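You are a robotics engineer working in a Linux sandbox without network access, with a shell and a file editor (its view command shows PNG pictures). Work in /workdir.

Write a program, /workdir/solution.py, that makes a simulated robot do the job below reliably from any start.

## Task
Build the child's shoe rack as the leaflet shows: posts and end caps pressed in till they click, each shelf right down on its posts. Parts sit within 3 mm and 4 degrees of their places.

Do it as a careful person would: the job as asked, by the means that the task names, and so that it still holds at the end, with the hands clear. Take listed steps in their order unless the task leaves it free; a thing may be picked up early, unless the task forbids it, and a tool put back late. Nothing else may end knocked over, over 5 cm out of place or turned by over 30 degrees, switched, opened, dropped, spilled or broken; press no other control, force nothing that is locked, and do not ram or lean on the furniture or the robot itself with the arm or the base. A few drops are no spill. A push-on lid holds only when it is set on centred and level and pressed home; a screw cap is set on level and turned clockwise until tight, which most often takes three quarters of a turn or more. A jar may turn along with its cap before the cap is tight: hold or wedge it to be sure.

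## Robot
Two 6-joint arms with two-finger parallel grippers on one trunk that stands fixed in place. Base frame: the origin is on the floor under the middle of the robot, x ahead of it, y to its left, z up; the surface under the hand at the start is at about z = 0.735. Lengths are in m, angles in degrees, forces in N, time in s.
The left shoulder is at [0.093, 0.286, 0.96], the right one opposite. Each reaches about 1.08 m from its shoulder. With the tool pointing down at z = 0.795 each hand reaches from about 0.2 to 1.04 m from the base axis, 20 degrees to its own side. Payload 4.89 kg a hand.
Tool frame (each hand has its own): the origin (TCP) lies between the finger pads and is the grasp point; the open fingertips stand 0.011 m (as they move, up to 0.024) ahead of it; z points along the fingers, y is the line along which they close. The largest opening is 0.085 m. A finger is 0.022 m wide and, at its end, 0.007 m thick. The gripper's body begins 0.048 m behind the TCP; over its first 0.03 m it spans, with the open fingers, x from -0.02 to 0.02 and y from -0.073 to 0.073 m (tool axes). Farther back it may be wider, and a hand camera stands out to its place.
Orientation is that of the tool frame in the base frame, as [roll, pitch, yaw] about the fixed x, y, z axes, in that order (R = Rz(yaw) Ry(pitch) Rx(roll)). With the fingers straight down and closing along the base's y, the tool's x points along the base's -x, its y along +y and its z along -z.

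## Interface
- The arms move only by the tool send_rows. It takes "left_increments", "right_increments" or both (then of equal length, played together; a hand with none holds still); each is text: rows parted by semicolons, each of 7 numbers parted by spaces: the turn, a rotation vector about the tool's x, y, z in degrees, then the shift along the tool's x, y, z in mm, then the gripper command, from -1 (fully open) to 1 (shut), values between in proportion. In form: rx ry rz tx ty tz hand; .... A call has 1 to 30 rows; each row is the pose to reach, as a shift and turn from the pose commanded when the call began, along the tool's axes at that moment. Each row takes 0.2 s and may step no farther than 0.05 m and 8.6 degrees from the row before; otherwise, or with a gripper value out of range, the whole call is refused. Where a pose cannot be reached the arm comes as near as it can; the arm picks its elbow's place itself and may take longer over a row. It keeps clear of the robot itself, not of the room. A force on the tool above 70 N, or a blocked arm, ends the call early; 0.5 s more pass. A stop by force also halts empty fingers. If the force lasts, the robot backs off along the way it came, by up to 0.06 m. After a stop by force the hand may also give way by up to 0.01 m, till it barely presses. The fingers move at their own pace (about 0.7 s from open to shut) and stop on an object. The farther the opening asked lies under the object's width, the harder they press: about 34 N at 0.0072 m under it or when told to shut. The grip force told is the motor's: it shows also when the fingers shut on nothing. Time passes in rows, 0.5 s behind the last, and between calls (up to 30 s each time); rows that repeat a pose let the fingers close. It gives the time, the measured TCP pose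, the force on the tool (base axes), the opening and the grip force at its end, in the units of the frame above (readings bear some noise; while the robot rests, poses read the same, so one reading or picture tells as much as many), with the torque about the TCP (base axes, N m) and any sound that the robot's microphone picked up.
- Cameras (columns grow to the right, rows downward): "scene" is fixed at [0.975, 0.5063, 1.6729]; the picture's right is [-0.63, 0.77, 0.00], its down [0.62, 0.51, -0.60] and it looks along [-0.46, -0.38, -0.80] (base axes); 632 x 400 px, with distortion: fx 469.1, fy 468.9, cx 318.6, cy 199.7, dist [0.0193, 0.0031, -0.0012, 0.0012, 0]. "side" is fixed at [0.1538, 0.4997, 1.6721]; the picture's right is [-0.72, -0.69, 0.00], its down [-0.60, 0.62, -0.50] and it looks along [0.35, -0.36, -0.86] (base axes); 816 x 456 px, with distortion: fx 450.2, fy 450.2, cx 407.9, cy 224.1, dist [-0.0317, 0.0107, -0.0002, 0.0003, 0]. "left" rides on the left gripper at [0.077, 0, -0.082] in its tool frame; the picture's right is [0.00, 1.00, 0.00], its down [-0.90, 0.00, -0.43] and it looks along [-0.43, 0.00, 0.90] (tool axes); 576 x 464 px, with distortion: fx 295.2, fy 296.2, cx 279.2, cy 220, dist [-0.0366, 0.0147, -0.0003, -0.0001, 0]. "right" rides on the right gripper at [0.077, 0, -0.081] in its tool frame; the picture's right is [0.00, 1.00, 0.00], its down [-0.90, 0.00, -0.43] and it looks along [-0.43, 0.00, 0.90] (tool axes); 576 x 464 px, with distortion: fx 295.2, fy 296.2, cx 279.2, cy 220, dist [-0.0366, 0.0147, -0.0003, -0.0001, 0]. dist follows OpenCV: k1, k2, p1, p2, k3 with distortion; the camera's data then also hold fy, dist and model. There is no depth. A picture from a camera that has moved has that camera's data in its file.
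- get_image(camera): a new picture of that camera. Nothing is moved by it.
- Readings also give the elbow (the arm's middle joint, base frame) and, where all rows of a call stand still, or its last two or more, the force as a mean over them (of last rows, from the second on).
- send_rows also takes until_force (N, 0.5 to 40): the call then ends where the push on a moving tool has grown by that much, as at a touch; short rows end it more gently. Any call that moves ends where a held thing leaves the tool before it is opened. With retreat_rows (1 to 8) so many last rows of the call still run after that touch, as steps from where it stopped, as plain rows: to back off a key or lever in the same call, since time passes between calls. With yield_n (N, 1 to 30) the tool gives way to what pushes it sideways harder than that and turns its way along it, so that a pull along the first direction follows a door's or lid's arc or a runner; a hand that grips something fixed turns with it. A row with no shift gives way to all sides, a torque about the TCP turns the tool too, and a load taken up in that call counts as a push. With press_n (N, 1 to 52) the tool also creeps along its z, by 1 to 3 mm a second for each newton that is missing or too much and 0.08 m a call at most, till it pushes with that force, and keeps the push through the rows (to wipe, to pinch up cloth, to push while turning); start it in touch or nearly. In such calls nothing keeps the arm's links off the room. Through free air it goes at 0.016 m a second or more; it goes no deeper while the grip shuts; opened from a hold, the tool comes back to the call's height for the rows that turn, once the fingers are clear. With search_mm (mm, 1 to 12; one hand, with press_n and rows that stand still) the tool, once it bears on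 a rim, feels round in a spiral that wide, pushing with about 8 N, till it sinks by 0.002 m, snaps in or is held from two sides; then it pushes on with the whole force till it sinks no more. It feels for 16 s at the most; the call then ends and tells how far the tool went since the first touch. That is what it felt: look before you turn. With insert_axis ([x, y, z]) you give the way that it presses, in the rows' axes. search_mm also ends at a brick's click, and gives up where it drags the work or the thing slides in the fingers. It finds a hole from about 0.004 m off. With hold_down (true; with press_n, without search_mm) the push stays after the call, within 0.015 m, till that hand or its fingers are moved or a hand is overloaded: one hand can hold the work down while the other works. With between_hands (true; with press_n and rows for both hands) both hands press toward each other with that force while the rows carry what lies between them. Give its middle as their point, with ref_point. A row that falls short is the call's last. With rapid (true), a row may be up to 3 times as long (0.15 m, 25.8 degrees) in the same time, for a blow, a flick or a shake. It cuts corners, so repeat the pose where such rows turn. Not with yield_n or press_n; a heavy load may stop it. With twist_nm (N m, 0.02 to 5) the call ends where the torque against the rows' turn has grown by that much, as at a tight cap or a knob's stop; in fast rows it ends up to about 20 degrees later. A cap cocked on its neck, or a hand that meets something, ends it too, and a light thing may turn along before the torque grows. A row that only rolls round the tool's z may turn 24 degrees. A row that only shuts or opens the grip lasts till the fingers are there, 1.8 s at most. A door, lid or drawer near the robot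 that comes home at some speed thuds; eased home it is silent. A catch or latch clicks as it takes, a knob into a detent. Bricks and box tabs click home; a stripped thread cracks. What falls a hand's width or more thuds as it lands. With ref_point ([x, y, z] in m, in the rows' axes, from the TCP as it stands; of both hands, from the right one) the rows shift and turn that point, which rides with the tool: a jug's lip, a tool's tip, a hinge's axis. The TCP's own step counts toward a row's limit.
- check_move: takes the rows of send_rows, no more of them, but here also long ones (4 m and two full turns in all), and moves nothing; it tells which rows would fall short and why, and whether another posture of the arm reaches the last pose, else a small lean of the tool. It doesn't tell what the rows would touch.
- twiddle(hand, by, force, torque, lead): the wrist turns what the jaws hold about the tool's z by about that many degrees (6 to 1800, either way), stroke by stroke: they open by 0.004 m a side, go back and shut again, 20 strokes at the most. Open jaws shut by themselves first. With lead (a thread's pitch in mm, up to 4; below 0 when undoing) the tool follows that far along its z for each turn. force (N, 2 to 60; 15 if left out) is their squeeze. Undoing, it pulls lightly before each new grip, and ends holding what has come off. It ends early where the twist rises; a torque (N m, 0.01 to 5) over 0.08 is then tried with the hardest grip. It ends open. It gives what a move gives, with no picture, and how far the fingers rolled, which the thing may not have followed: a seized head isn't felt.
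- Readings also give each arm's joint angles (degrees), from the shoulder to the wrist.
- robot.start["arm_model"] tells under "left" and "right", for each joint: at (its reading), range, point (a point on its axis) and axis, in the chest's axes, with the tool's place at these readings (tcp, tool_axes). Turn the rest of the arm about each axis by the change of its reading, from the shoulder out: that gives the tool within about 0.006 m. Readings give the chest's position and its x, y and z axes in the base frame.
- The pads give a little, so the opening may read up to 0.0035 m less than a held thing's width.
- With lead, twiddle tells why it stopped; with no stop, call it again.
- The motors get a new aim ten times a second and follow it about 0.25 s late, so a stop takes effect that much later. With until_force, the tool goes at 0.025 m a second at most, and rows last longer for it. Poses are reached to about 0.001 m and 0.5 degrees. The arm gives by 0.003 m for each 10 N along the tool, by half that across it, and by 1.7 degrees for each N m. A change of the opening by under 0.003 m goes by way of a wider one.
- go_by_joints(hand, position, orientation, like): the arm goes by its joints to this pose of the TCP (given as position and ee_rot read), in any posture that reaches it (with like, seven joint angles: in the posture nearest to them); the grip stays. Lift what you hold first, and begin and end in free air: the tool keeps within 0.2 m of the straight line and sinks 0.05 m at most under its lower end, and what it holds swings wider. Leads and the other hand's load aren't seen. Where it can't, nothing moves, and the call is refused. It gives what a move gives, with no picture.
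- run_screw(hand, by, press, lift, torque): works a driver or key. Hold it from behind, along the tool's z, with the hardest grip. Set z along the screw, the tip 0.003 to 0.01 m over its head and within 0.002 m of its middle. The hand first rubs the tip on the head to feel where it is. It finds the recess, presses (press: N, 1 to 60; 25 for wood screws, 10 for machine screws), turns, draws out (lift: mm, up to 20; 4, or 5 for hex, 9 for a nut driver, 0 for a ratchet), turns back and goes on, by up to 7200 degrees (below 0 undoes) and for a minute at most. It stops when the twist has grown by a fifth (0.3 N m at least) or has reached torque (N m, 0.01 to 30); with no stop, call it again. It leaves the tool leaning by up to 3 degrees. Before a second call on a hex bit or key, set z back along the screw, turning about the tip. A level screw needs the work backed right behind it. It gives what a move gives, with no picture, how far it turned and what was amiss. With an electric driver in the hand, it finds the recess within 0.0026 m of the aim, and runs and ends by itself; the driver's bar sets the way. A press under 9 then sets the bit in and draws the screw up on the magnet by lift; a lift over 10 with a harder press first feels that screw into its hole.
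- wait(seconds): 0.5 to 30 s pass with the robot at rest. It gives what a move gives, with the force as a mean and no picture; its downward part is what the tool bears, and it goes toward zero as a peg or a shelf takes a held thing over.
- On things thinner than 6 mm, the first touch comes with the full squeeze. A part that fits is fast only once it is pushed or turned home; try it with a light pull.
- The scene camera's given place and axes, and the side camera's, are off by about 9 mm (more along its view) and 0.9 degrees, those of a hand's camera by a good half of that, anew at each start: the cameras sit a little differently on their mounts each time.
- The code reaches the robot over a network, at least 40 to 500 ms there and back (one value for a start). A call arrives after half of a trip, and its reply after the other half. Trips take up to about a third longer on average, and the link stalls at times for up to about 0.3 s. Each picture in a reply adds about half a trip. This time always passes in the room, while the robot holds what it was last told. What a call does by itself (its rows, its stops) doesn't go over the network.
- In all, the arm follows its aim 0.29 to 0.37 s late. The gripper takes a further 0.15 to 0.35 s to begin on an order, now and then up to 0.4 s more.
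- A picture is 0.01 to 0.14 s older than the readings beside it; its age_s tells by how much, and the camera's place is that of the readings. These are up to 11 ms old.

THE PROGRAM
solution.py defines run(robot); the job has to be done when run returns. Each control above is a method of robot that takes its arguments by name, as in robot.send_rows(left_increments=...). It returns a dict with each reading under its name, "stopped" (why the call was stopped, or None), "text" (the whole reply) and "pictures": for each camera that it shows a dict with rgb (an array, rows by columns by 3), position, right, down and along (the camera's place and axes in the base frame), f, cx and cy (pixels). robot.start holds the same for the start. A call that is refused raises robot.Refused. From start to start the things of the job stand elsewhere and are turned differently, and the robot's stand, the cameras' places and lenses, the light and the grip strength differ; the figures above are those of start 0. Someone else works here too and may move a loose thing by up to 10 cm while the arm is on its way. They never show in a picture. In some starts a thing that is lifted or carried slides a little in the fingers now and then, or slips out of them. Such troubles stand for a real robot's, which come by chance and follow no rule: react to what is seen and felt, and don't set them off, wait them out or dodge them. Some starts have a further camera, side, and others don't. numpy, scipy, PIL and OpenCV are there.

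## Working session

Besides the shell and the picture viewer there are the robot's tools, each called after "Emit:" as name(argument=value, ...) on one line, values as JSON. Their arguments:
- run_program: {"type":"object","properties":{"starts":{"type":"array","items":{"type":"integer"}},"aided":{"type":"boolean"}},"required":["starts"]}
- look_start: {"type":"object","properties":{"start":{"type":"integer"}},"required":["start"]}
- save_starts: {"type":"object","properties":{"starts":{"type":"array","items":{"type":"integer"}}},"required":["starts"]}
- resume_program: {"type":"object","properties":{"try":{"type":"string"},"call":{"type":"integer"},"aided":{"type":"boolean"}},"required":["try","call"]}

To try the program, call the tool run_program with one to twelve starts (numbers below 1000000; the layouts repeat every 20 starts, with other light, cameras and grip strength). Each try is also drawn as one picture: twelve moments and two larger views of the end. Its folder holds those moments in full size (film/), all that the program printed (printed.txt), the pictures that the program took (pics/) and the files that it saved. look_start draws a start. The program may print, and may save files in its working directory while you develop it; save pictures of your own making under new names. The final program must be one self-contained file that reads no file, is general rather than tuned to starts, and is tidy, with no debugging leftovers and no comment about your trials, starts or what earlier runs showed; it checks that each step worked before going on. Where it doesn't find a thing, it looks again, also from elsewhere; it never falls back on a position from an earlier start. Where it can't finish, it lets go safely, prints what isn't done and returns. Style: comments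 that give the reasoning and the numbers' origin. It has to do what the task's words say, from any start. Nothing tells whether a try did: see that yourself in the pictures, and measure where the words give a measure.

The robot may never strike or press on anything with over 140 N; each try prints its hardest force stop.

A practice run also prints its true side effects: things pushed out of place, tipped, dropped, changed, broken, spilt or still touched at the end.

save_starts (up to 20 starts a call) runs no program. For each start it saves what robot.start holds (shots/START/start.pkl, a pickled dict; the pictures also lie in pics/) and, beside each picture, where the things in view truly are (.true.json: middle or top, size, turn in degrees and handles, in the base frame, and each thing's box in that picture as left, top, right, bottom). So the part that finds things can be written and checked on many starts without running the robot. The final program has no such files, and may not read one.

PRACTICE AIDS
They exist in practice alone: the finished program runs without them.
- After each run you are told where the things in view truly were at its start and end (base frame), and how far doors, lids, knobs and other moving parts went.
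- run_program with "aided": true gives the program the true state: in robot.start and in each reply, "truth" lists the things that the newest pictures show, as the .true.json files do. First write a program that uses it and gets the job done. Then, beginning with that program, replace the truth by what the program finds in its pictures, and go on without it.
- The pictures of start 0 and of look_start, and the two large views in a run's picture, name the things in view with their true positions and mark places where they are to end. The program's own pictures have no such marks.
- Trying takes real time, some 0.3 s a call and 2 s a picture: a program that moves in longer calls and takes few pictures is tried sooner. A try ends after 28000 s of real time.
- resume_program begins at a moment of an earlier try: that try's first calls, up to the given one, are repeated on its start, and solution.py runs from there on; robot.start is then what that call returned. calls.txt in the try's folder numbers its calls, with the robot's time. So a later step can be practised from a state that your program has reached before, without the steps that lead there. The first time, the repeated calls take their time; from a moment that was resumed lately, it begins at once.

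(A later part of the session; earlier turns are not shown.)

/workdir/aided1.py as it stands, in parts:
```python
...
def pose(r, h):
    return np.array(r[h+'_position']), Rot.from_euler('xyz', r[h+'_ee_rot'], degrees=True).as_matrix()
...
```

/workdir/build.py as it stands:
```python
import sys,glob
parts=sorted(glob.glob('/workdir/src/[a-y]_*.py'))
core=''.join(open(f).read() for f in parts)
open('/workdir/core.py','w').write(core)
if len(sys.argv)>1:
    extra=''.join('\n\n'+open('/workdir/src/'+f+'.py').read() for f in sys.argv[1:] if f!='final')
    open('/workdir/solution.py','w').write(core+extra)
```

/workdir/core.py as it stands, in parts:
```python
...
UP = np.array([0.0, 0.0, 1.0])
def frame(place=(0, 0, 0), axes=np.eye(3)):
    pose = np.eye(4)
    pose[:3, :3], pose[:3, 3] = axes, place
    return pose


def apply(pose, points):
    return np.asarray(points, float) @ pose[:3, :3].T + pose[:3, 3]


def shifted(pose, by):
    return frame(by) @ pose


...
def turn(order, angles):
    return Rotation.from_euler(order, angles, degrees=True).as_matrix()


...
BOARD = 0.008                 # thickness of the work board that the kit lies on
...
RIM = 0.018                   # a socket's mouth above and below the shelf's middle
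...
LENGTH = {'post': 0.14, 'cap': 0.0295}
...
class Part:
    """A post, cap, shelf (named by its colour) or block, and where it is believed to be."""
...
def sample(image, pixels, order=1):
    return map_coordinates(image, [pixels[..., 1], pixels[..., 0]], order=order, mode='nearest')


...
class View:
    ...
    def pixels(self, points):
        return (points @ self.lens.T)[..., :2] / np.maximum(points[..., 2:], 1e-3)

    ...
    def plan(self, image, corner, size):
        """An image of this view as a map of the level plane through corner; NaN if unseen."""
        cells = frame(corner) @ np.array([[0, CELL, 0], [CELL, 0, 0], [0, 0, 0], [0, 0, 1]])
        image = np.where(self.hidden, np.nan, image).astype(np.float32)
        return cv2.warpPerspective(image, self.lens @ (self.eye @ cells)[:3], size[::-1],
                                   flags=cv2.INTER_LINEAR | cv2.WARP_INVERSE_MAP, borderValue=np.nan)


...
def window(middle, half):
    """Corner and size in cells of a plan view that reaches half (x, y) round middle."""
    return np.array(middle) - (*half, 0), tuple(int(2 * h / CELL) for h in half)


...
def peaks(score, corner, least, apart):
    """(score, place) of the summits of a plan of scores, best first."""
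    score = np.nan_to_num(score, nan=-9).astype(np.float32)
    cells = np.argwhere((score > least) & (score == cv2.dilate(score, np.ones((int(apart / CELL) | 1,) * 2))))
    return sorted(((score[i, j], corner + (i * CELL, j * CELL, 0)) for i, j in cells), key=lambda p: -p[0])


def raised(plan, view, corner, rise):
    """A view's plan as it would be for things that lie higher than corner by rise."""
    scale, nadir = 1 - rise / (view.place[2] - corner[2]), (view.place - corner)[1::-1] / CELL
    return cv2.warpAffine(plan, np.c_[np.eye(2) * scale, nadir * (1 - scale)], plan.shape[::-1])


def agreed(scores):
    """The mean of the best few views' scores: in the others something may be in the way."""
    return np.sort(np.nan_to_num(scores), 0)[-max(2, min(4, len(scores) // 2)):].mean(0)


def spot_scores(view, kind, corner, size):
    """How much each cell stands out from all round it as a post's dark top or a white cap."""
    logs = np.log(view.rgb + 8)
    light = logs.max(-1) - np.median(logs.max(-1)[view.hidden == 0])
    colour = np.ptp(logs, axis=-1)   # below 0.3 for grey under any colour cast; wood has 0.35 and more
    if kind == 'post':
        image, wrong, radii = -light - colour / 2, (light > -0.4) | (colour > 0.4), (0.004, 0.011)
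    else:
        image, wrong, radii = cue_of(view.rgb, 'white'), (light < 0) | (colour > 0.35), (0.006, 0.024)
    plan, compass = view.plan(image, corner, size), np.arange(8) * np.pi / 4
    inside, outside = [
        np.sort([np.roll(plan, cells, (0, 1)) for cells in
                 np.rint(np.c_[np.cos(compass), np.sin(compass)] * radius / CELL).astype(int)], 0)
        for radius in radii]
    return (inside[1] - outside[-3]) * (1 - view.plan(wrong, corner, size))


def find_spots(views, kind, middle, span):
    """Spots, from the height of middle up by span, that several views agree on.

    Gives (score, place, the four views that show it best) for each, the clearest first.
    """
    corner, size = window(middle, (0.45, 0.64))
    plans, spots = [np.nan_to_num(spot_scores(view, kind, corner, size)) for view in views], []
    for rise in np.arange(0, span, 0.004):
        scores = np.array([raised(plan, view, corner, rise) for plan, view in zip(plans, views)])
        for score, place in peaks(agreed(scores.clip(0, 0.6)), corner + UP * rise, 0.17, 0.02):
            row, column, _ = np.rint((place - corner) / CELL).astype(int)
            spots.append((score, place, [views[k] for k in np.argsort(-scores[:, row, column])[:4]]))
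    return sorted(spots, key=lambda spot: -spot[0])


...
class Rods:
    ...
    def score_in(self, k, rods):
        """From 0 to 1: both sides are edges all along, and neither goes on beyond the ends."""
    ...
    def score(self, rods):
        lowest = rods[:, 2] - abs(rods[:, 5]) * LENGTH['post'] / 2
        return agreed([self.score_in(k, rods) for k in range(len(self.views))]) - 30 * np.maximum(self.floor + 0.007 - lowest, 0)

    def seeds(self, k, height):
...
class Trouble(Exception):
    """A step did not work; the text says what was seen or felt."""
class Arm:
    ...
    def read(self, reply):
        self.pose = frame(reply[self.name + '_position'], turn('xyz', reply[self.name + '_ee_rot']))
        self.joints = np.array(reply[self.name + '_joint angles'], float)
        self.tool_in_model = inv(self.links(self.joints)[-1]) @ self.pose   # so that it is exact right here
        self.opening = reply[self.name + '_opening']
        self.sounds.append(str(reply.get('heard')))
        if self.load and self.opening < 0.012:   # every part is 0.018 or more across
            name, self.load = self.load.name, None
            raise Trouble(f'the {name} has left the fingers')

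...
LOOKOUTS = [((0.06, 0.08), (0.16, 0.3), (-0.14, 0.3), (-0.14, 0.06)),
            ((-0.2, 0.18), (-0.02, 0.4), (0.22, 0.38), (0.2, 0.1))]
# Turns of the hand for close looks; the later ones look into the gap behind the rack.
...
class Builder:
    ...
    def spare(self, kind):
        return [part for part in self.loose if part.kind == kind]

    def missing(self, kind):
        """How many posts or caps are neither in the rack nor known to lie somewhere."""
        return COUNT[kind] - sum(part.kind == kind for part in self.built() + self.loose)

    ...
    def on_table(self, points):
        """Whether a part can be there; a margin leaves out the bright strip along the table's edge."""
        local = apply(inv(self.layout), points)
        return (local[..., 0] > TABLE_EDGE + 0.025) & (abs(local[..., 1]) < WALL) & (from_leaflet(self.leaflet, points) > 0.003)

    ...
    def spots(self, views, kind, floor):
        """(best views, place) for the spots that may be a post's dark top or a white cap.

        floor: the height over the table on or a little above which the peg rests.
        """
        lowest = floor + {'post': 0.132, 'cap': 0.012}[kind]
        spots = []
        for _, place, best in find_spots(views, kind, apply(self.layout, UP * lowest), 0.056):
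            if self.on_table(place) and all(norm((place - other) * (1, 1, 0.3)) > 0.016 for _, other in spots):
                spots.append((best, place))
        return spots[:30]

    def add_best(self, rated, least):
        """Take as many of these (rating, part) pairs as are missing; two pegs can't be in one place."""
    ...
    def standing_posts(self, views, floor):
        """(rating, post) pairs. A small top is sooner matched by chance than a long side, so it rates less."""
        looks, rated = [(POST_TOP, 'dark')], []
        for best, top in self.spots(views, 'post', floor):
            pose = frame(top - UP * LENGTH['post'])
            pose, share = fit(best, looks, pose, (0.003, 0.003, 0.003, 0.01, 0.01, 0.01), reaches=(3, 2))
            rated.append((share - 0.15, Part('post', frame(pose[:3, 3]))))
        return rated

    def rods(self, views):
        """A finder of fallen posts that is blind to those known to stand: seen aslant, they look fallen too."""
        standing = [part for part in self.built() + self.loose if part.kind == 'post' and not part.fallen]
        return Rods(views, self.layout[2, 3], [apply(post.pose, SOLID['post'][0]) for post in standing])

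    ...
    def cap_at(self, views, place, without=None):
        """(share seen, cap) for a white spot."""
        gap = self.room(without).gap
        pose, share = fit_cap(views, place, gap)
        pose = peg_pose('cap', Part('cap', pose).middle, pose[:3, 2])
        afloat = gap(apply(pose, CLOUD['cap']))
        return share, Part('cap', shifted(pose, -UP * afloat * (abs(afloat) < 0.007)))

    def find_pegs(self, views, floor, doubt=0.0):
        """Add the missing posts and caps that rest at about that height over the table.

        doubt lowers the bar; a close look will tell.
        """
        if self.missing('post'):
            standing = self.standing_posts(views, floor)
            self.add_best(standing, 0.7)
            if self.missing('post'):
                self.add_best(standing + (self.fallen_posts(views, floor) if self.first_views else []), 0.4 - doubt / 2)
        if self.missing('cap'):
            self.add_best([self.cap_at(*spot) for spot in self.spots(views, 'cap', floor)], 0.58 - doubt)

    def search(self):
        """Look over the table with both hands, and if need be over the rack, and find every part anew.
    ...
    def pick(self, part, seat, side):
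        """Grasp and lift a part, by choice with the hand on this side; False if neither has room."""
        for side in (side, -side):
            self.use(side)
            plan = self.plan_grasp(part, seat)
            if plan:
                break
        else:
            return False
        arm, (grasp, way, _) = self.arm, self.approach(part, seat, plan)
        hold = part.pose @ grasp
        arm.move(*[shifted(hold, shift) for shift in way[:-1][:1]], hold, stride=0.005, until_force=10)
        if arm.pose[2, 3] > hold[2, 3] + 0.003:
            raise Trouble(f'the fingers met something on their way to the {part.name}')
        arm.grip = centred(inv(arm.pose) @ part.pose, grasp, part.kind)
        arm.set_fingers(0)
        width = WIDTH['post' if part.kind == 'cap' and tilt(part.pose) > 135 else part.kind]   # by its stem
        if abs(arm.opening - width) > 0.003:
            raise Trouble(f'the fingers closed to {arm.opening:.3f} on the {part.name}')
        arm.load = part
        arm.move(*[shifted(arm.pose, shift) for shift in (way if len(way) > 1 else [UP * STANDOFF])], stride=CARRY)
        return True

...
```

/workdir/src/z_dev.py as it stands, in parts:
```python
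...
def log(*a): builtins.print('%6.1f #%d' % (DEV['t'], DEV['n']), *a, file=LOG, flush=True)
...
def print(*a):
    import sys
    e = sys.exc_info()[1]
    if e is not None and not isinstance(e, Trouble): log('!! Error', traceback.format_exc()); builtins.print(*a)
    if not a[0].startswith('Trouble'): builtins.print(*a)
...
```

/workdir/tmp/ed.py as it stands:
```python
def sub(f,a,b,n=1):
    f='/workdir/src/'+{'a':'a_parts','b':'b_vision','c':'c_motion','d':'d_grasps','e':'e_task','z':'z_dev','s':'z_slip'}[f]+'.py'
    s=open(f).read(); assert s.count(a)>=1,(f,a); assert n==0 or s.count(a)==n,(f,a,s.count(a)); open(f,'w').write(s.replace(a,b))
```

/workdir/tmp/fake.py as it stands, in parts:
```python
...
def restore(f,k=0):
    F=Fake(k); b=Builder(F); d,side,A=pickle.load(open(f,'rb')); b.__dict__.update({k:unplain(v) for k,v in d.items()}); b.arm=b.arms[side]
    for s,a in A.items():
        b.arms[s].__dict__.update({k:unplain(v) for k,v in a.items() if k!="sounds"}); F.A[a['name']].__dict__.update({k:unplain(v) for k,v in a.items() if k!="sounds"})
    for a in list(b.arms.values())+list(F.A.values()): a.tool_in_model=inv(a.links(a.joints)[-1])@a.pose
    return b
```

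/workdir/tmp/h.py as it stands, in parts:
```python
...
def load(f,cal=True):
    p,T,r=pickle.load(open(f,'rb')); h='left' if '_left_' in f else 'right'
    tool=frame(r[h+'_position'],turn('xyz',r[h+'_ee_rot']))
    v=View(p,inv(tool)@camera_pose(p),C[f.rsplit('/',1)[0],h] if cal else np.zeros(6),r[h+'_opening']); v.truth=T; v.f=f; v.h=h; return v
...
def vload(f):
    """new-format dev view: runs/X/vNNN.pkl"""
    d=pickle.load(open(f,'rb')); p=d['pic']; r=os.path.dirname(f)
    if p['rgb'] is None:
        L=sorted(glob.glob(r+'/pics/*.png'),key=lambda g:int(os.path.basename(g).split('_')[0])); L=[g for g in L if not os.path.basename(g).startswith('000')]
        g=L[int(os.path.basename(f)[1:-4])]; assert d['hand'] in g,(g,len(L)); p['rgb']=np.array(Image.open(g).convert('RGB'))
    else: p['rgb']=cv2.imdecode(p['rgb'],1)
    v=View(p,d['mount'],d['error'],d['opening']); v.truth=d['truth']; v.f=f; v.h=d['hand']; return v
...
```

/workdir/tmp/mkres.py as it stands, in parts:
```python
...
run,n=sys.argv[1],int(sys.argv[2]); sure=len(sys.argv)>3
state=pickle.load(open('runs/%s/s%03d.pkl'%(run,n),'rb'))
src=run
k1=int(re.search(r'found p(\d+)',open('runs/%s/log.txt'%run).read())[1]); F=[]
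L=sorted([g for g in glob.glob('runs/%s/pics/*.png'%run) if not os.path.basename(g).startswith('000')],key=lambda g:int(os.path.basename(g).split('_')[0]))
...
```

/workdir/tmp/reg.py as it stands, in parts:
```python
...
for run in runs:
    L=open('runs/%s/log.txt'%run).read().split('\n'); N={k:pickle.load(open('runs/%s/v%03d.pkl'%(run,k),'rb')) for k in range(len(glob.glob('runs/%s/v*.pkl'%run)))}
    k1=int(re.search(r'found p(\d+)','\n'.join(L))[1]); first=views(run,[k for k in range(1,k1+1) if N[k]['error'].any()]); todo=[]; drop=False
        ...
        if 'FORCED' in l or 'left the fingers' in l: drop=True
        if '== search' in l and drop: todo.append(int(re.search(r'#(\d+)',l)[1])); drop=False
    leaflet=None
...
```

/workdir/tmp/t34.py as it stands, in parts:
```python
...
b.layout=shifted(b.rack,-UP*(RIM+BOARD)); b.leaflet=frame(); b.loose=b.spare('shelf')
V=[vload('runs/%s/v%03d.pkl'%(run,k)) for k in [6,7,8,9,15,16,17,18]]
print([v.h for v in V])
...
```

View /workdir/tmp/a.png

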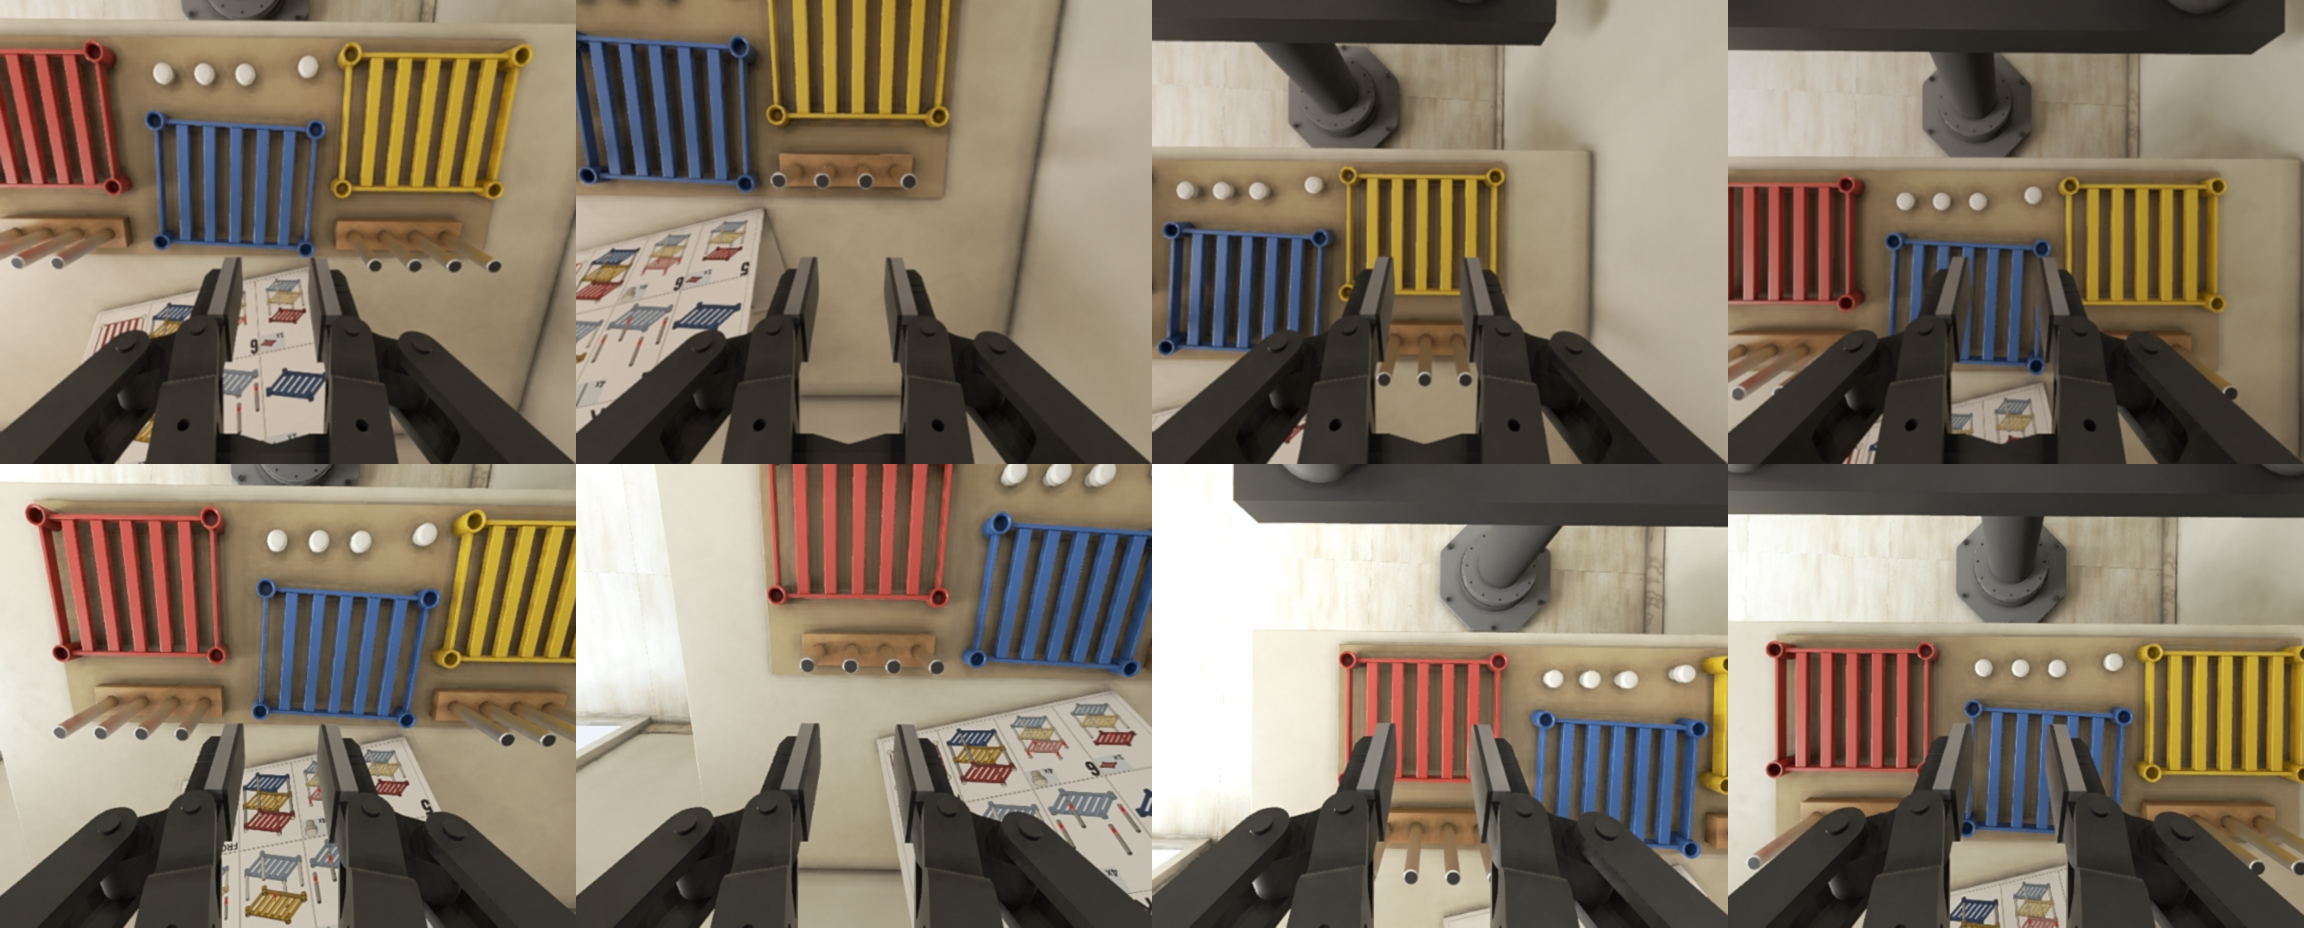

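```bash
cd /workdir
cat > tmp/p1.py <<'E'
from ed import *
sub('b','''    return cv2.warpAffine(plan, np.c_[np.eye(2) * scale, nadir * (1 - scale)], plan.shape[::-1])


def agreed(scores):
    """The mean of the best few views' scores: in the others something may be in the way."""
    return np.sort(np.nan_to_num(scores), 0)[-max(2, min(4, len(scores) // 2)):].mean(0)
''','''    return cv2.warpAffine(plan, np.c_[np.eye(2) * scale, nadir * (1 - scale)], plan.shape[::-1], borderValue=np.nan)
''')
sub('b','''    plans, spots = [np.nan_to_num(spot_scores(view, kind, corner, size)) for view in views], []
    for rise in np.arange(0, span, 0.004):
        scores = np.array([raised(plan, view, corner, rise) for plan, view in zip(plans, views)])
        for score, place in peaks(agreed(scores.clip(0, 0.6)), corner + UP * rise, 0.17, 0.02):
''','''    plans, spots = [spot_scores(view, kind, corner, size) for view in views], []
    for rise in np.arange(0, span, 0.004):
        scores = np.array([raised(plan, view, corner, rise) for plan, view in zip(plans, views)])
        witnesses = np.isfinite(scores).sum(0).clip(2, 4)   # a place near the table's ends is in few views
        agreed = np.sort(np.nan_to_num(scores).clip(0, 0.6), 0)[-4:].sum(0) / witnesses
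        for score, place in peaks(agreed, corner + UP * rise, 0.17, 0.02):
''')
sub('b','''        lowest = rods[:, 2] - abs(rods[:, 5]) * LENGTH['post'] / 2
        return agreed([self.score_in(k, rods) for k in range(len(self.views))]) - 30 * np.maximum(self.floor + 0.007 - lowest, 0)
''','''        """The mean of the better views, since in others something may be in the way. None is under the table."""
        scores = np.sort(np.nan_to_num([self.score_in(k, rods) for k in range(len(self.views))]), 0)
        lowest = rods[:, 2] - abs(rods[:, 5]) * LENGTH['post'] / 2
        return scores[-np.clip(len(scores) // 2, 2, 4):].mean(0) - 30 * np.maximum(self.floor + 0.007 - lowest, 0)
''')
E
tmp/r tmp/p1.py; python3 build.py
cat > tmp/t35.py <<'E'
# rank and share of true standing posts / caps among the spots, in every first survey and after-drop survey
from fake import *
import re
def views(run,ks): return [vload('runs/%s/v%03d.pkl'%(run,k)) for k in ks]
for run in sys.argv[1:]:
    L=open('runs/%s/log.txt'%run).read().split('\n'); N={k:pickle.load(open('runs/%s/v%03d.pkl'%(run,k),'rb')) for k in range(len(glob.glob('runs/%s/v*.pkl'%run)))}
    m=re.search(r'#(\d+) +found p(\d+)','\n'.join(L))
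    if not m: continue
    k1=int(m[2]); first=views(run,[k for k in range(1,k1+1) if N[k]['error'].any()][:8]); todo=[]; drop=False
    for l in L:
        if 'FORCED' in l or 'left the fingers' in l: drop=True
        if '== search' in l and drop: todo.append(int(re.search(r'#(\d+)',l)[1])); drop=False
    for n in [int(m[1])]+todo[:2]:
        try: b=restore('runs/%s/s%03d.pkl'%(run,n))
        except Exception as e: print(run,n,e); continue
        V=first if n==int(m[1]) else views(run,[k for k in N if N[k]['n']>n][:8])
        if n==int(m[1]): b.layout=shifted(b.rack,-UP*(RIM+BOARD)); b.leaflet=frame()
        T=[]
        for v in V: T+=[t for t in v.truth or [] if ('steel' in t['name'] or 'cap' in t['name']) and all(norm(np.subtract(t['centre'],u['centre']))>.008 for u in T)]
        TP=[np.array(t['centre']) for t in T if 'steel' in t['name'] and not 12<t['tilt']<168 and t['centre'][2]<.85]
        R=b.standing_posts(V,0); tr=[];fa=[]
        for k,(r,p) in enumerate(R): (tr if min(norm(p.middle-c) for c in TP)<.008 else fa).append((round(r+.15,2),k))
        miss=[(apply(inv(b.layout),c)*1e3).round() for c in TP if min(norm(p.middle-c) for r,p in R)>.008]
        TC=[np.array(t['centre']) for t in T if 'cap' in t['name'] and t['centre'][2]<.8]; S=b.spots(V,'cap',0)
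        rk=[min([k for k,(_,pl) in enumerate(S) if norm((pl-c)*(1,1,.5))<.012]+[99]) for c in TC]
        print(run,n,'true min %.2f maxrank %d'%(min(tr)[0],max(k for _,k in tr)),'false max %.2f'%max(fa+[(0,0)])[0],'miss',miss,'cap ranks',sorted(rk),flush=True)
E
ls runs | tr '\n' ' '
```

```text
002_start0 003_start0 004_start0 005_start0 006_start1 006_start2 006_start3 006_start4 006_start5 006_start6 007_start4 008_start6 009_start2 010_start4 011_start2 012_start10 012_start11 012_start12 012_start13 012_start14 012_start15 012_start16 012_start17 012_start3 012_start7 012_start8 012_start9 013_start0 014_start0 015_start0 015_start1 016_start2 016_start3 016_start5 016_start6 016_start8 016_start9 017_start0 017_start9 018_start0 018_start9 019_start1 019_start10 019_start12 019_start13 019_start14 019_start4 020_start10 020_start12 020_start14 020_start2 020_start3 020_start4 021_start10 021_start12 021_start14 021_start18 021_start2 021_start4 022_start14 023_start14 024_start14 025_start14 026_start10 026_start12 026_start18 026_start19 026_start2 026_start4 
```

```bash
cd /workdir; (tmp/r tmp/t35.py 018_start0 018_start9 019_start1 019_start10 019_start12 019_start13 019_start14 019_start4 020_start2 020_start3 > tmp/o1.txt 2>&1 &  tmp/r tmp/t35.py 021_start18 021_start2 021_start4 026_start10 026_start12 026_start18 026_start19 026_start2 026_start4 > tmp/o2.txt 2>&1; wait); cat tmp/o1.txt tmp/o2.txt | cut -c1-170
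```

```text
018_start0 42 true min 0.96 maxrank 7 false max 0.58 miss [] cap ranks [0, 1, 2, 3]
018_start9 42 true min 0.79 maxrank 8 false max 0.61 miss [] cap ranks [0, 1, 2, 3]
Traceback (most recent call last):
  File "<string>", line 2, in <module>
    import sys; sys.path.insert(0,'/workdir/tmp'); sys.argv=sys.argv[1:]; exec(open(sys.argv[0]).read())
                                                                          ~~~~^^^^^^^^^^^^^^^^^^^^^^^^^^
  File "<string>", line 26, in <module>
ValueError: min() iterable argument is empty
021_start18 42 true min 0.86 maxrank 7 false max 0.75 miss [] cap ranks [0, 1, 2, 3]
021_start2 54 true min 0.77 maxrank 7 false max 0.61 miss [] cap ranks [0, 1, 2, 3]
021_start4 59 true min 0.88 maxrank 12 false max 0.62 miss [] cap ranks [0, 1, 2, 3]
026_start10 42 true min 0.86 maxrank 7 false max 0.47 miss [] cap ranks [0, 1, 2, 3]
026_start10 54 true min 0.76 maxrank 7 false max 0.50 miss [] cap ranks [0, 1, 2, 3]
026_start10 86 true min 0.82 maxrank 6 false max 0.44 miss [] cap ranks [0, 1, 2, 3]
026_start12 42 true min 0.73 maxrank 7 false max 0.56 miss [] cap ranks [0, 1, 2, 3]
026_start12 91 true min 0.66 maxrank 6 false max 0.49 miss [] cap ranks [0, 1, 2, 3]
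026_start12 175 true min 0.65 maxrank 7 false max 0.47 miss [] cap ranks [0, 1, 2, 3]
026_start18 42 true min 0.96 maxrank 7 false max 0.62 miss [] cap ranks [0, 1, 2, 3]
026_start18 90 true min 0.89 maxrank 10 false max 0.56 miss [] cap ranks [0, 1, 2, 3]
026_start18 161 true min 0.92 maxrank 7 false max 0.56 miss [] cap ranks [0, 1, 2, 3]
026_start19 42 true min 0.75 maxrank 7 false max 0.56 miss [] cap ranks [0, 1, 2, 3]
026_start19 54 true min 0.60 maxrank 7 false max 0.53 miss [] cap ranks [0, 1, 2, 3]
026_start19 102 true min 0.81 maxrank 7 false max 0.46 miss [] cap ranks [0, 1, 2, 3]
026_start2 54 true min 0.81 maxrank 7 false max 0.56 miss [] cap ranks [0, 1, 2, 3]
026_start2 66 true min 0.70 maxrank 7 false max 0.61 miss [] cap ranks [0, 1, 2, 3]
026_start2 96 true min 0.74 maxrank 6 false max 0.58 miss [] cap ranks [0, 1, 3, 4]
026_start4 42 true min 0.89 maxrank 7 false max 0.64 miss [array([  98., -370.,   81.])] cap ranks [0, 1, 2, 3]
026_start4 71 true min 0.89 maxrank 5 false max 1.00 miss [array([  74., -440.,   82.])] cap ranks [0, 1, 2, 3]
026_start4 119 true min 0.81 maxrank 16 false max 1.00 miss [] cap ranks [0, 1, 2, 3]
```

```bash
cd /workdir; cat > tmp/t36.py <<'E'
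# photometric features of true post tops in survey views
from fake import *
import re
def views(run,ks): return [vload('runs/%s/v%03d.pkl'%(run,k)) for k in ks]
for run in sys.argv[1:]:
    L=open('runs/%s/log.txt'%run).read(); N={k:pickle.load(open('runs/%s/v%03d.pkl'%(run,k),'rb')) for k in range(22)}
    V=views(run,[k for k in range(1,22) if N[k]['error'].any()][:8]); T=[]
    for v in V: T+=[t for t in v.truth or [] if 'steel' in t['name'] and all(norm(np.subtract(t['centre'],u['centre']))>.008 for u in T)]
    F=[]
    for v in V:
        logs=np.log(v.rgb+8); light=logs.max(-1)-np.median(logs.max(-1)[v.hidden==0]); col=np.ptp(logs,axis=-1)
        for t in T:
            P=np.array(t['centre'])+UP*.07; u=v.pixels(apply(v.eye,P))[None]
            if not(8<u[0,0]<568 and 8<u[0,1]<456) or sample(v.hidden,u,0)[0]: continue
            corner,size=window(P,(.03,.03)); s=spot_scores(v,'post',corner,size)[13:18,13:18]
            d=P-v.place; F.append((np.degrees(np.arccos(-d[2]/norm(d))),sample(light,u)[0],sample(col,u)[0],np.nanmax(s) if np.isfinite(s).any() else np.nan))
    F=np.array(F); print(run,len(F),'light',np.percentile(F[:,1],[0,50,90,100]),'col',np.percentile(F[:,2],[50,100]),'score',np.nanpercentile(F[:,3],[0,10,25,50]),'worst',F[np.argsort(F[:,3])[:2]].ravel())
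E
tmp/r tmp/t36.py 018_start0 018_start9 019_start1 019_start13 019_start14 020_start3 026_start10 026_start12 026_start18 026_start19 026_start2 026_start4
```

```text
018_start0 27 light [-1.2  -1.06 -0.92 -0.84] col [0.07 0.09] score [0.79 0.86 0.92 1.09] worst [ 9.97 -1.    0.07  0.79  8.05 -1.06  0.08  0.81]
018_start9 31 light [-1.09 -0.93 -0.8  -0.59] col [0.16 0.24] score [-0.02  0.75  0.82  0.91] worst [45.75 -0.59  0.03 -0.02 45.33 -0.86  0.22  0.58]
019_start1 29 light [-1.06 -0.93 -0.81 -0.69] col [0.14 0.16] score [0.44 0.77 0.82 0.98] worst [47.12 -0.89  0.15  0.44 19.49 -0.69  0.15  0.73]
019_start13 30 light [-1.13 -1.   -0.68 -0.46] col [0.12 0.19] score [0.7  0.77 0.84 0.94] worst [38.33 -0.72  0.05  0.7  31.8  -0.73  0.09  0.73]
019_start14 29 light [-1.2  -1.04 -0.93 -0.87] col [0.06 0.11] score [-0.56  0.87  0.95  1.1 ] worst [31.07 -1.18  0.08 -0.56 11.01 -0.96  0.05  0.8 ]
020_start3 32 light [-1.17 -1.07 -0.93 -0.77] col [0.05 0.09] score [-0.94  0.79  0.92  1.09] worst [43.74 -0.77  0.03 -0.94 42.51 -0.89  0.08  0.01]
026_start10 27 light [-1.21 -0.93 -0.71 -0.59] col [0.15 0.18] score [0.77 0.83 0.89 0.95] worst [37.59 -0.85  0.15  0.77 18.75 -0.77  0.16  0.77]
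026_start12 30 light [-1.16 -1.04 -0.81 -0.66] col [0.08 0.14] score [-0.25  0.81  0.89  1.  ] worst [46.08 -0.66  0.07 -0.25 43.02 -0.72  0.11 -0.18]
026_start18 32 light [-1.17 -1.03 -0.93 -0.82] col [0.13 0.16] score [-0.08  0.8   0.96  1.11] worst [42.32 -0.95  0.09 -0.08 43.15 -0.97  0.15  0.08]
026_start19 30 light [-1.23 -0.94 -0.77 -0.56] col [0.18 0.28] score [0.   0.79 0.87 0.97] worst [44.98 -0.56  0.2   0.   43.38 -0.75  0.1   0.06]
026_start2 22 light [-1.1  -0.98 -0.86 -0.81] col [0.2  0.29] score [0.8  0.88 0.92 0.96] worst [ 8.87 -0.98  0.19  0.8  11.06 -0.94  0.19  0.85]
026_start4 29 light [-1.13 -1.   -0.34 -0.25] col [0.1  0.18] score [0.   0.   0.85 0.95] worst [46.64 -0.25  0.09 -0.   47.21 -0.33  0.1  -0.  ]
```

```bash
cd /workdir; cat > tmp/p2.py <<'E'
from ed import *
sub('b','(light > -0.4) | (colour > 0.4)','(light > -0.15) | (colour > 0.4)')
sub('b','''        agreed = np.sort(np.nan_to_num(scores).clip(0, 0.6), 0)[-4:].sum(0) / witnesses
        for score, place in peaks(agreed, corner + UP * rise, 0.17, 0.02):''','''        agreed = np.sort(np.nan_to_num(scores / CONTRAST[kind]).clip(0, 1), 0)[-4:].sum(0) / witnesses
        for score, place in peaks(agreed, corner + UP * rise, 0.28, 0.02):''')
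sub('b','''def spot_scores(view''','''CONTRAST = {'post': 0.8, 'cap': 0.6}   # the spot score of a clear one


def spot_scores(view''')
sub('e','''        """(best views, place) for the spots''','''        """(score, place, best views) for the spots''')
sub('e','''        for _, place, best in find_spots(views, kind, apply(self.layout, UP * lowest), 0.056):
            if self.on_table(place) and all(norm((place - other) * (1, 1, 0.3)) > 0.016 for _, other in spots):
                spots.append((best, place))
''','''        for score, place, best in find_spots(views, kind, apply(self.layout, UP * lowest), 0.056):
            if self.on_table(place) and all(norm((place - other[1]) * (1, 1, 0.3)) > 0.016 for other in spots):
                spots.append((score, place, best))
''')
sub('e','''        for best, top in self.spots(views, 'post', floor):''','''        for score, top, best in self.spots(views, 'post', floor):''')
sub('e','''            rated.append((share - 0.15, Part('post', frame(pose[:3, 3]))))''','''            rated.append(((score + share) / 2 - 0.15, Part('post', frame(pose[:3, 3])))); rated[-1][1].dbg=(score,share)''')
sub('e','''[self.cap_at(*spot) for spot in self.spots(views, 'cap', floor)]''','''[self.cap_at(best, place) for _, place, best in self.spots(views, 'cap', floor)]''')
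E
tmp/r tmp/p2.py; python3 build.py
sed -i 's/for k,(_,pl) in enumerate(S)/for k,(_,pl,_) in enumerate(S)/; s/append((round(r+.15,2),k))/append((round(r+.15,2),k,np.array(p.dbg)))/' tmp/t35.py
python3 - <<'E'
s=open('/workdir/tmp/t35.py').read()
s=s.replace("R=b.standing_posts(V,0);","if not TP: continue\n        R=b.standing_posts(V,0);").replace("'true min %.2f maxrank %d'%(min(tr)[0],max(k for _,k in tr)),'false max %.2f'%max(fa+[(0,0)])[0]","'true min',min(tr),'maxrank',max(t[1] for t in tr),'false max',max(fa+[(0,0)])").replace("round(r+.15,2)","round(float(r)+.15,2)")
s=s.replace("b.leaflet=frame()","b.leaflet=frame()\n        elif '026_start4' in run: b.layout=shifted(b.rack,-UP*(RIM+BOARD))")
open('/workdir/tmp/t35.py','w').write(s)
E
(tmp/r tmp/t35.py 018_start0 018_start9  019_start10 019_start12 019_start13 019_start14 019_start4 020_start2 020_start3 021_start14 > tmp/o1.txt 2>&1 &  tmp/r tmp/t35.py 021_start18 021_start2 021_start4 026_start10 026_start12 026_start18 026_start19 026_start2 026_start4 > tmp/o2.txt 2>&1; wait); cat tmp/o1.txt tmp/o2.txt | sed 's/array//g; s/cap ranks \[0, 1, 2, 3\]//; s/miss \[\]//' | cut -c1-170
```

```text
018_start0 42 true min (0.98, 7, ([1.  , 0.97])) maxrank 7 false max (0.59, 8, ([0.67, 0.51]))  
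018_start9 42 true min (0.88, 8, ([0.91, 0.85])) maxrank 8 false max (0.65, 7, ([0.96, 0.35]))  
Traceback (most recent call last):
  File "<string>", line 2, in <module>
    import sys; sys.path.insert(0,'/workdir/tmp'); sys.argv=sys.argv[1:]; exec(open(sys.argv[0]).read())
                                                                          ~~~~^^^^^^^^^^^^^^^^^^^^^^^^^^
  File "<string>", line 28, in <module>
ValueError: min() iterable argument is empty
021_start18 42 true min (0.93, 7, ([0.99, 0.86])) maxrank 7 false max (0.68, 12, ([0.67, 0.68]))  
021_start2 54 true min (0.93, 5, ([1.  , 0.86])) maxrank 7 false max (0.6, 10, ([0.67, 0.54]))  
021_start4 59 true min (0.9, 8, ([0.83, 0.97])) maxrank 8 false max (0.72, 7, ([0.83, 0.61]))  
026_start10 42 true min (0.89, 6, ([0.98, 0.81])) maxrank 7 false max (0.47, 11, ([0.5 , 0.44]))  
026_start10 54 true min (0.74, 7, ([0.66, 0.82])) maxrank 7 false max (0.5, 9, ([0.5, 0.5]))  
026_start10 86 true min (0.92, 6, ([1.  , 0.84])) maxrank 6 false max (0.48, 16, ([0.46, 0.5 ]))  
026_start12 42 true min (0.91, 6, ([0.99, 0.84])) maxrank 7 false max (0.51, 17, ([0.45, 0.56]))  
026_start12 91 true min (0.76, 6, ([0.85, 0.66])) maxrank 6 false max (0.49, 11, ([0.5 , 0.49]))  
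026_start12 175 true min (0.72, 7, ([0.79, 0.66])) maxrank 7 false max (0.49, 11, ([0.5 , 0.47]))  
026_start18 42 true min (0.98, 7, ([0.98, 0.99])) maxrank 7 false max (0.6, 11, ([0.67, 0.53]))  
026_start18 90 true min (0.77, 10, ([0.67, 0.87])) maxrank 10 false max (0.63, 9, ([0.67, 0.59]))  
026_start18 161 true min (0.9, 7, ([0.88, 0.92])) maxrank 7 false max (0.61, 9, ([0.67, 0.55]))  
026_start19 42 true min (0.87, 6, ([0.98, 0.75])) maxrank 7 false max (0.65, 14, ([0.49, 0.81]))  
026_start19 54 true min (0.69, 7, ([0.68, 0.71])) maxrank 7 false max (0.45, 8, ([0.5, 0.4]))  
026_start19 102 true min (0.84, 6, ([0.84, 0.84])) maxrank 7 false max (0.5, 8, ([0.5, 0.5]))  
026_start2 54 true min (0.96, 5, ([1.  , 0.91])) maxrank 7 false max (0.62, 8, ([0.67, 0.57]))  
026_start2 66 true min (0.9, 5, ([1.  , 0.81])) maxrank 7 false max (0.54, 10, ([0.67, 0.41]))  
026_start2 96 true min (0.94, 0, ([1.  , 0.88])) maxrank 6 false max (0.62, 9, ([0.67, 0.58]))  cap ranks [0, 1, 3, 4]
026_start4 42 true min (0.89, 7, ([0.83, 0.95])) maxrank 7 false max (0.57, 8, ([0.67, 0.47]))  
026_start4 71 true min (0.92, 5, ([0.84, 1.  ])) maxrank 5 false max (0.66, 8, ([0.67, 0.64])) miss [([  98., -371.,   82.])] 
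026_start4 119 true min (0.86, 6, ([0.83, 0.89])) maxrank 6 false max (0.75, 13, ([0.5, 1. ])) miss [([  99., -369.,   83.])] 
```

```bash
cd /workdir; cat > tmp/p3.py <<'E'
from ed import *
sub('e','''; rated[-1][1].dbg=(score,share)''','')
sub('e','''((-0.2, 0.18), (-0.02, 0.4), (0.22, 0.38), (0.2, 0.1))]''','''((-0.2, 0.18), (-0.02, 0.36), (0.22, 0.35), (0.2, 0.1))]''')
sub('e','''        if self.missing('post'):
            raise Trouble('not all posts were found')
        feet = np.array(sorted((post.pose[:3, 3] for post in self.spare('post')), key=lambda foot: foot[1]))
        row = feet[-1] - feet[0]
        axes = turn('z', np.degrees(np.arctan2(-row[0], row[1])))
''','''        if self.missing('post'):
            raise Trouble('not all posts were found')
        feet = np.array(sorted((post.pose[:3, 3] for post in self.spare('post')), key=lambda foot: foot[1]))
        row = feet[-1] - feet[0]
        axes = turn('z', np.degrees(np.arctan2(-row[0], row[1])))
        if max(np.ptp(feet @ axes[:, 0]), np.ptp(feet[:, 2])) > 0.01:
            raise Trouble('what seemed to be the posts does not stand in one row')
''')
sub('e','''        if abs(arm.opening - width) > 0.003:
''','''        if abs(arm.opening - width) > 0.003:
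            self.mistakes += [part.middle] * (arm.opening < width / 2)
''')
sub('e',"self.add_best(standing, 0.7)","self.add_best(standing, 0.65)")
E
tmp/r tmp/p3.py; python3 build.py z_dev; grep -c . runs/019_start10/log.txt; head -8 runs/019_start10/log.txt | cut -c1-200
```

```text
272
   7.2 #5 == search level 0 0
  23.2 #15 cal [-10.3   0.1  -5.2] [ 3.1  0.  -5.1] z 0.9 [0.83, 0.88, 0.96, 0.78, 0.9, 0.79, 0.92, 0.86, 0.87, 0.86, 0.89, 0.84, 0.88]
  52.4 #34 cal [-4.8  6.2  1.3] [-5.3 -6.8 -2.7] z -1.4 [0.87, 0.85, 0.95, 0.79, 0.9, 0.9, 0.95, 0.89, 0.58, 0.86, 0.86, 0.91]
  63.7 #42   rack p18 0.86 d [ 0.3 -0.5  2. ] blue [451.9  -2.9 762.6] yaw 0.1 tilt 0.0 vs truth [-0.1  1.1  1.6] tilt 0
  63.7 #42   found p18 cpu 7 missing 0 0
  63.7 #42 == fit_peg level 0 0
  63.7 #42   grasp right (array([0., 0., 0.]), 0, array([  0.,   0., 125.])) cpu 0.0
  71.3 #44   locate p19 0.94 post [ 524.3 -208.9  818. ] yaw 0.0 tilt 0.0 vs truth [-0.7  1.1  1. ] tilt 0
```

```bash
cd /workdir; cat > tmp/t37.py <<'E'
from fake import *
run='019_start10'
b=restore('runs/%s/s042.pkl'%run); b.layout=shifted(b.rack,-UP*(RIM+BOARD)); b.leaflet=frame()
V=[vload('runs/%s/v%03d.pkl'%(run,k)) for k in [6,7,8,9,15,16,17,18]]
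print([(round(r,2),(p.middle*1e3).round()) for r,p in b.standing_posts(V,0)][:10])
print([t for t in V[0].truth if 'steel' in t['name']][:1])
E
tmp/r tmp/t37.py; ls runs/019_start10/pics | head -30 | tr '\n' ' '
```

```text
[(np.float64(0.82), array([ 526., -366.,  816.])), (np.float64(0.83), array([ 526., -313.,  816.])), (np.float64(0.83), array([525., 308., 817.])), (np.float64(0.84), array([525., 360., 818.])), (np.float64(0.77), array([ 525., -261.,  816.])), (np.float64(0.77), array([524., 257., 817.])), (np.float64(0.79), array([ 526., -209.,  818.])), (np.float64(0.74), array([525., 205., 817.])), (np.float64(0.19), array([ 674., -194.,  798.])), (np.float64(0.26), array([524., 294., 839.]))]
[{'name': 'steel post', 'centre': [0.524, 0.36, 0.817], 'size': [0.019, 0.019, 0.14], 'yaw': -90.0, 'tilt': 0, 'foot_top_z': [0.747, 0.887]}]
000_left.json 000_left.png 000_right.json 000_right.png 000_scene.json 000_scene.png 000_side.json 000_side.png 006_left.json 006_left.png 008_left.json 008_left.png 011_left.json 011_left.png 013_left.json 013_left.png 016_left.json 016_left.png 018_left.json 018_left.png 021_left.json 021_left.png 023_left.json 023_left.png 026_left.json 026_left.png 028_left.json 028_left.png 032_right.json 032_right.png 
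```

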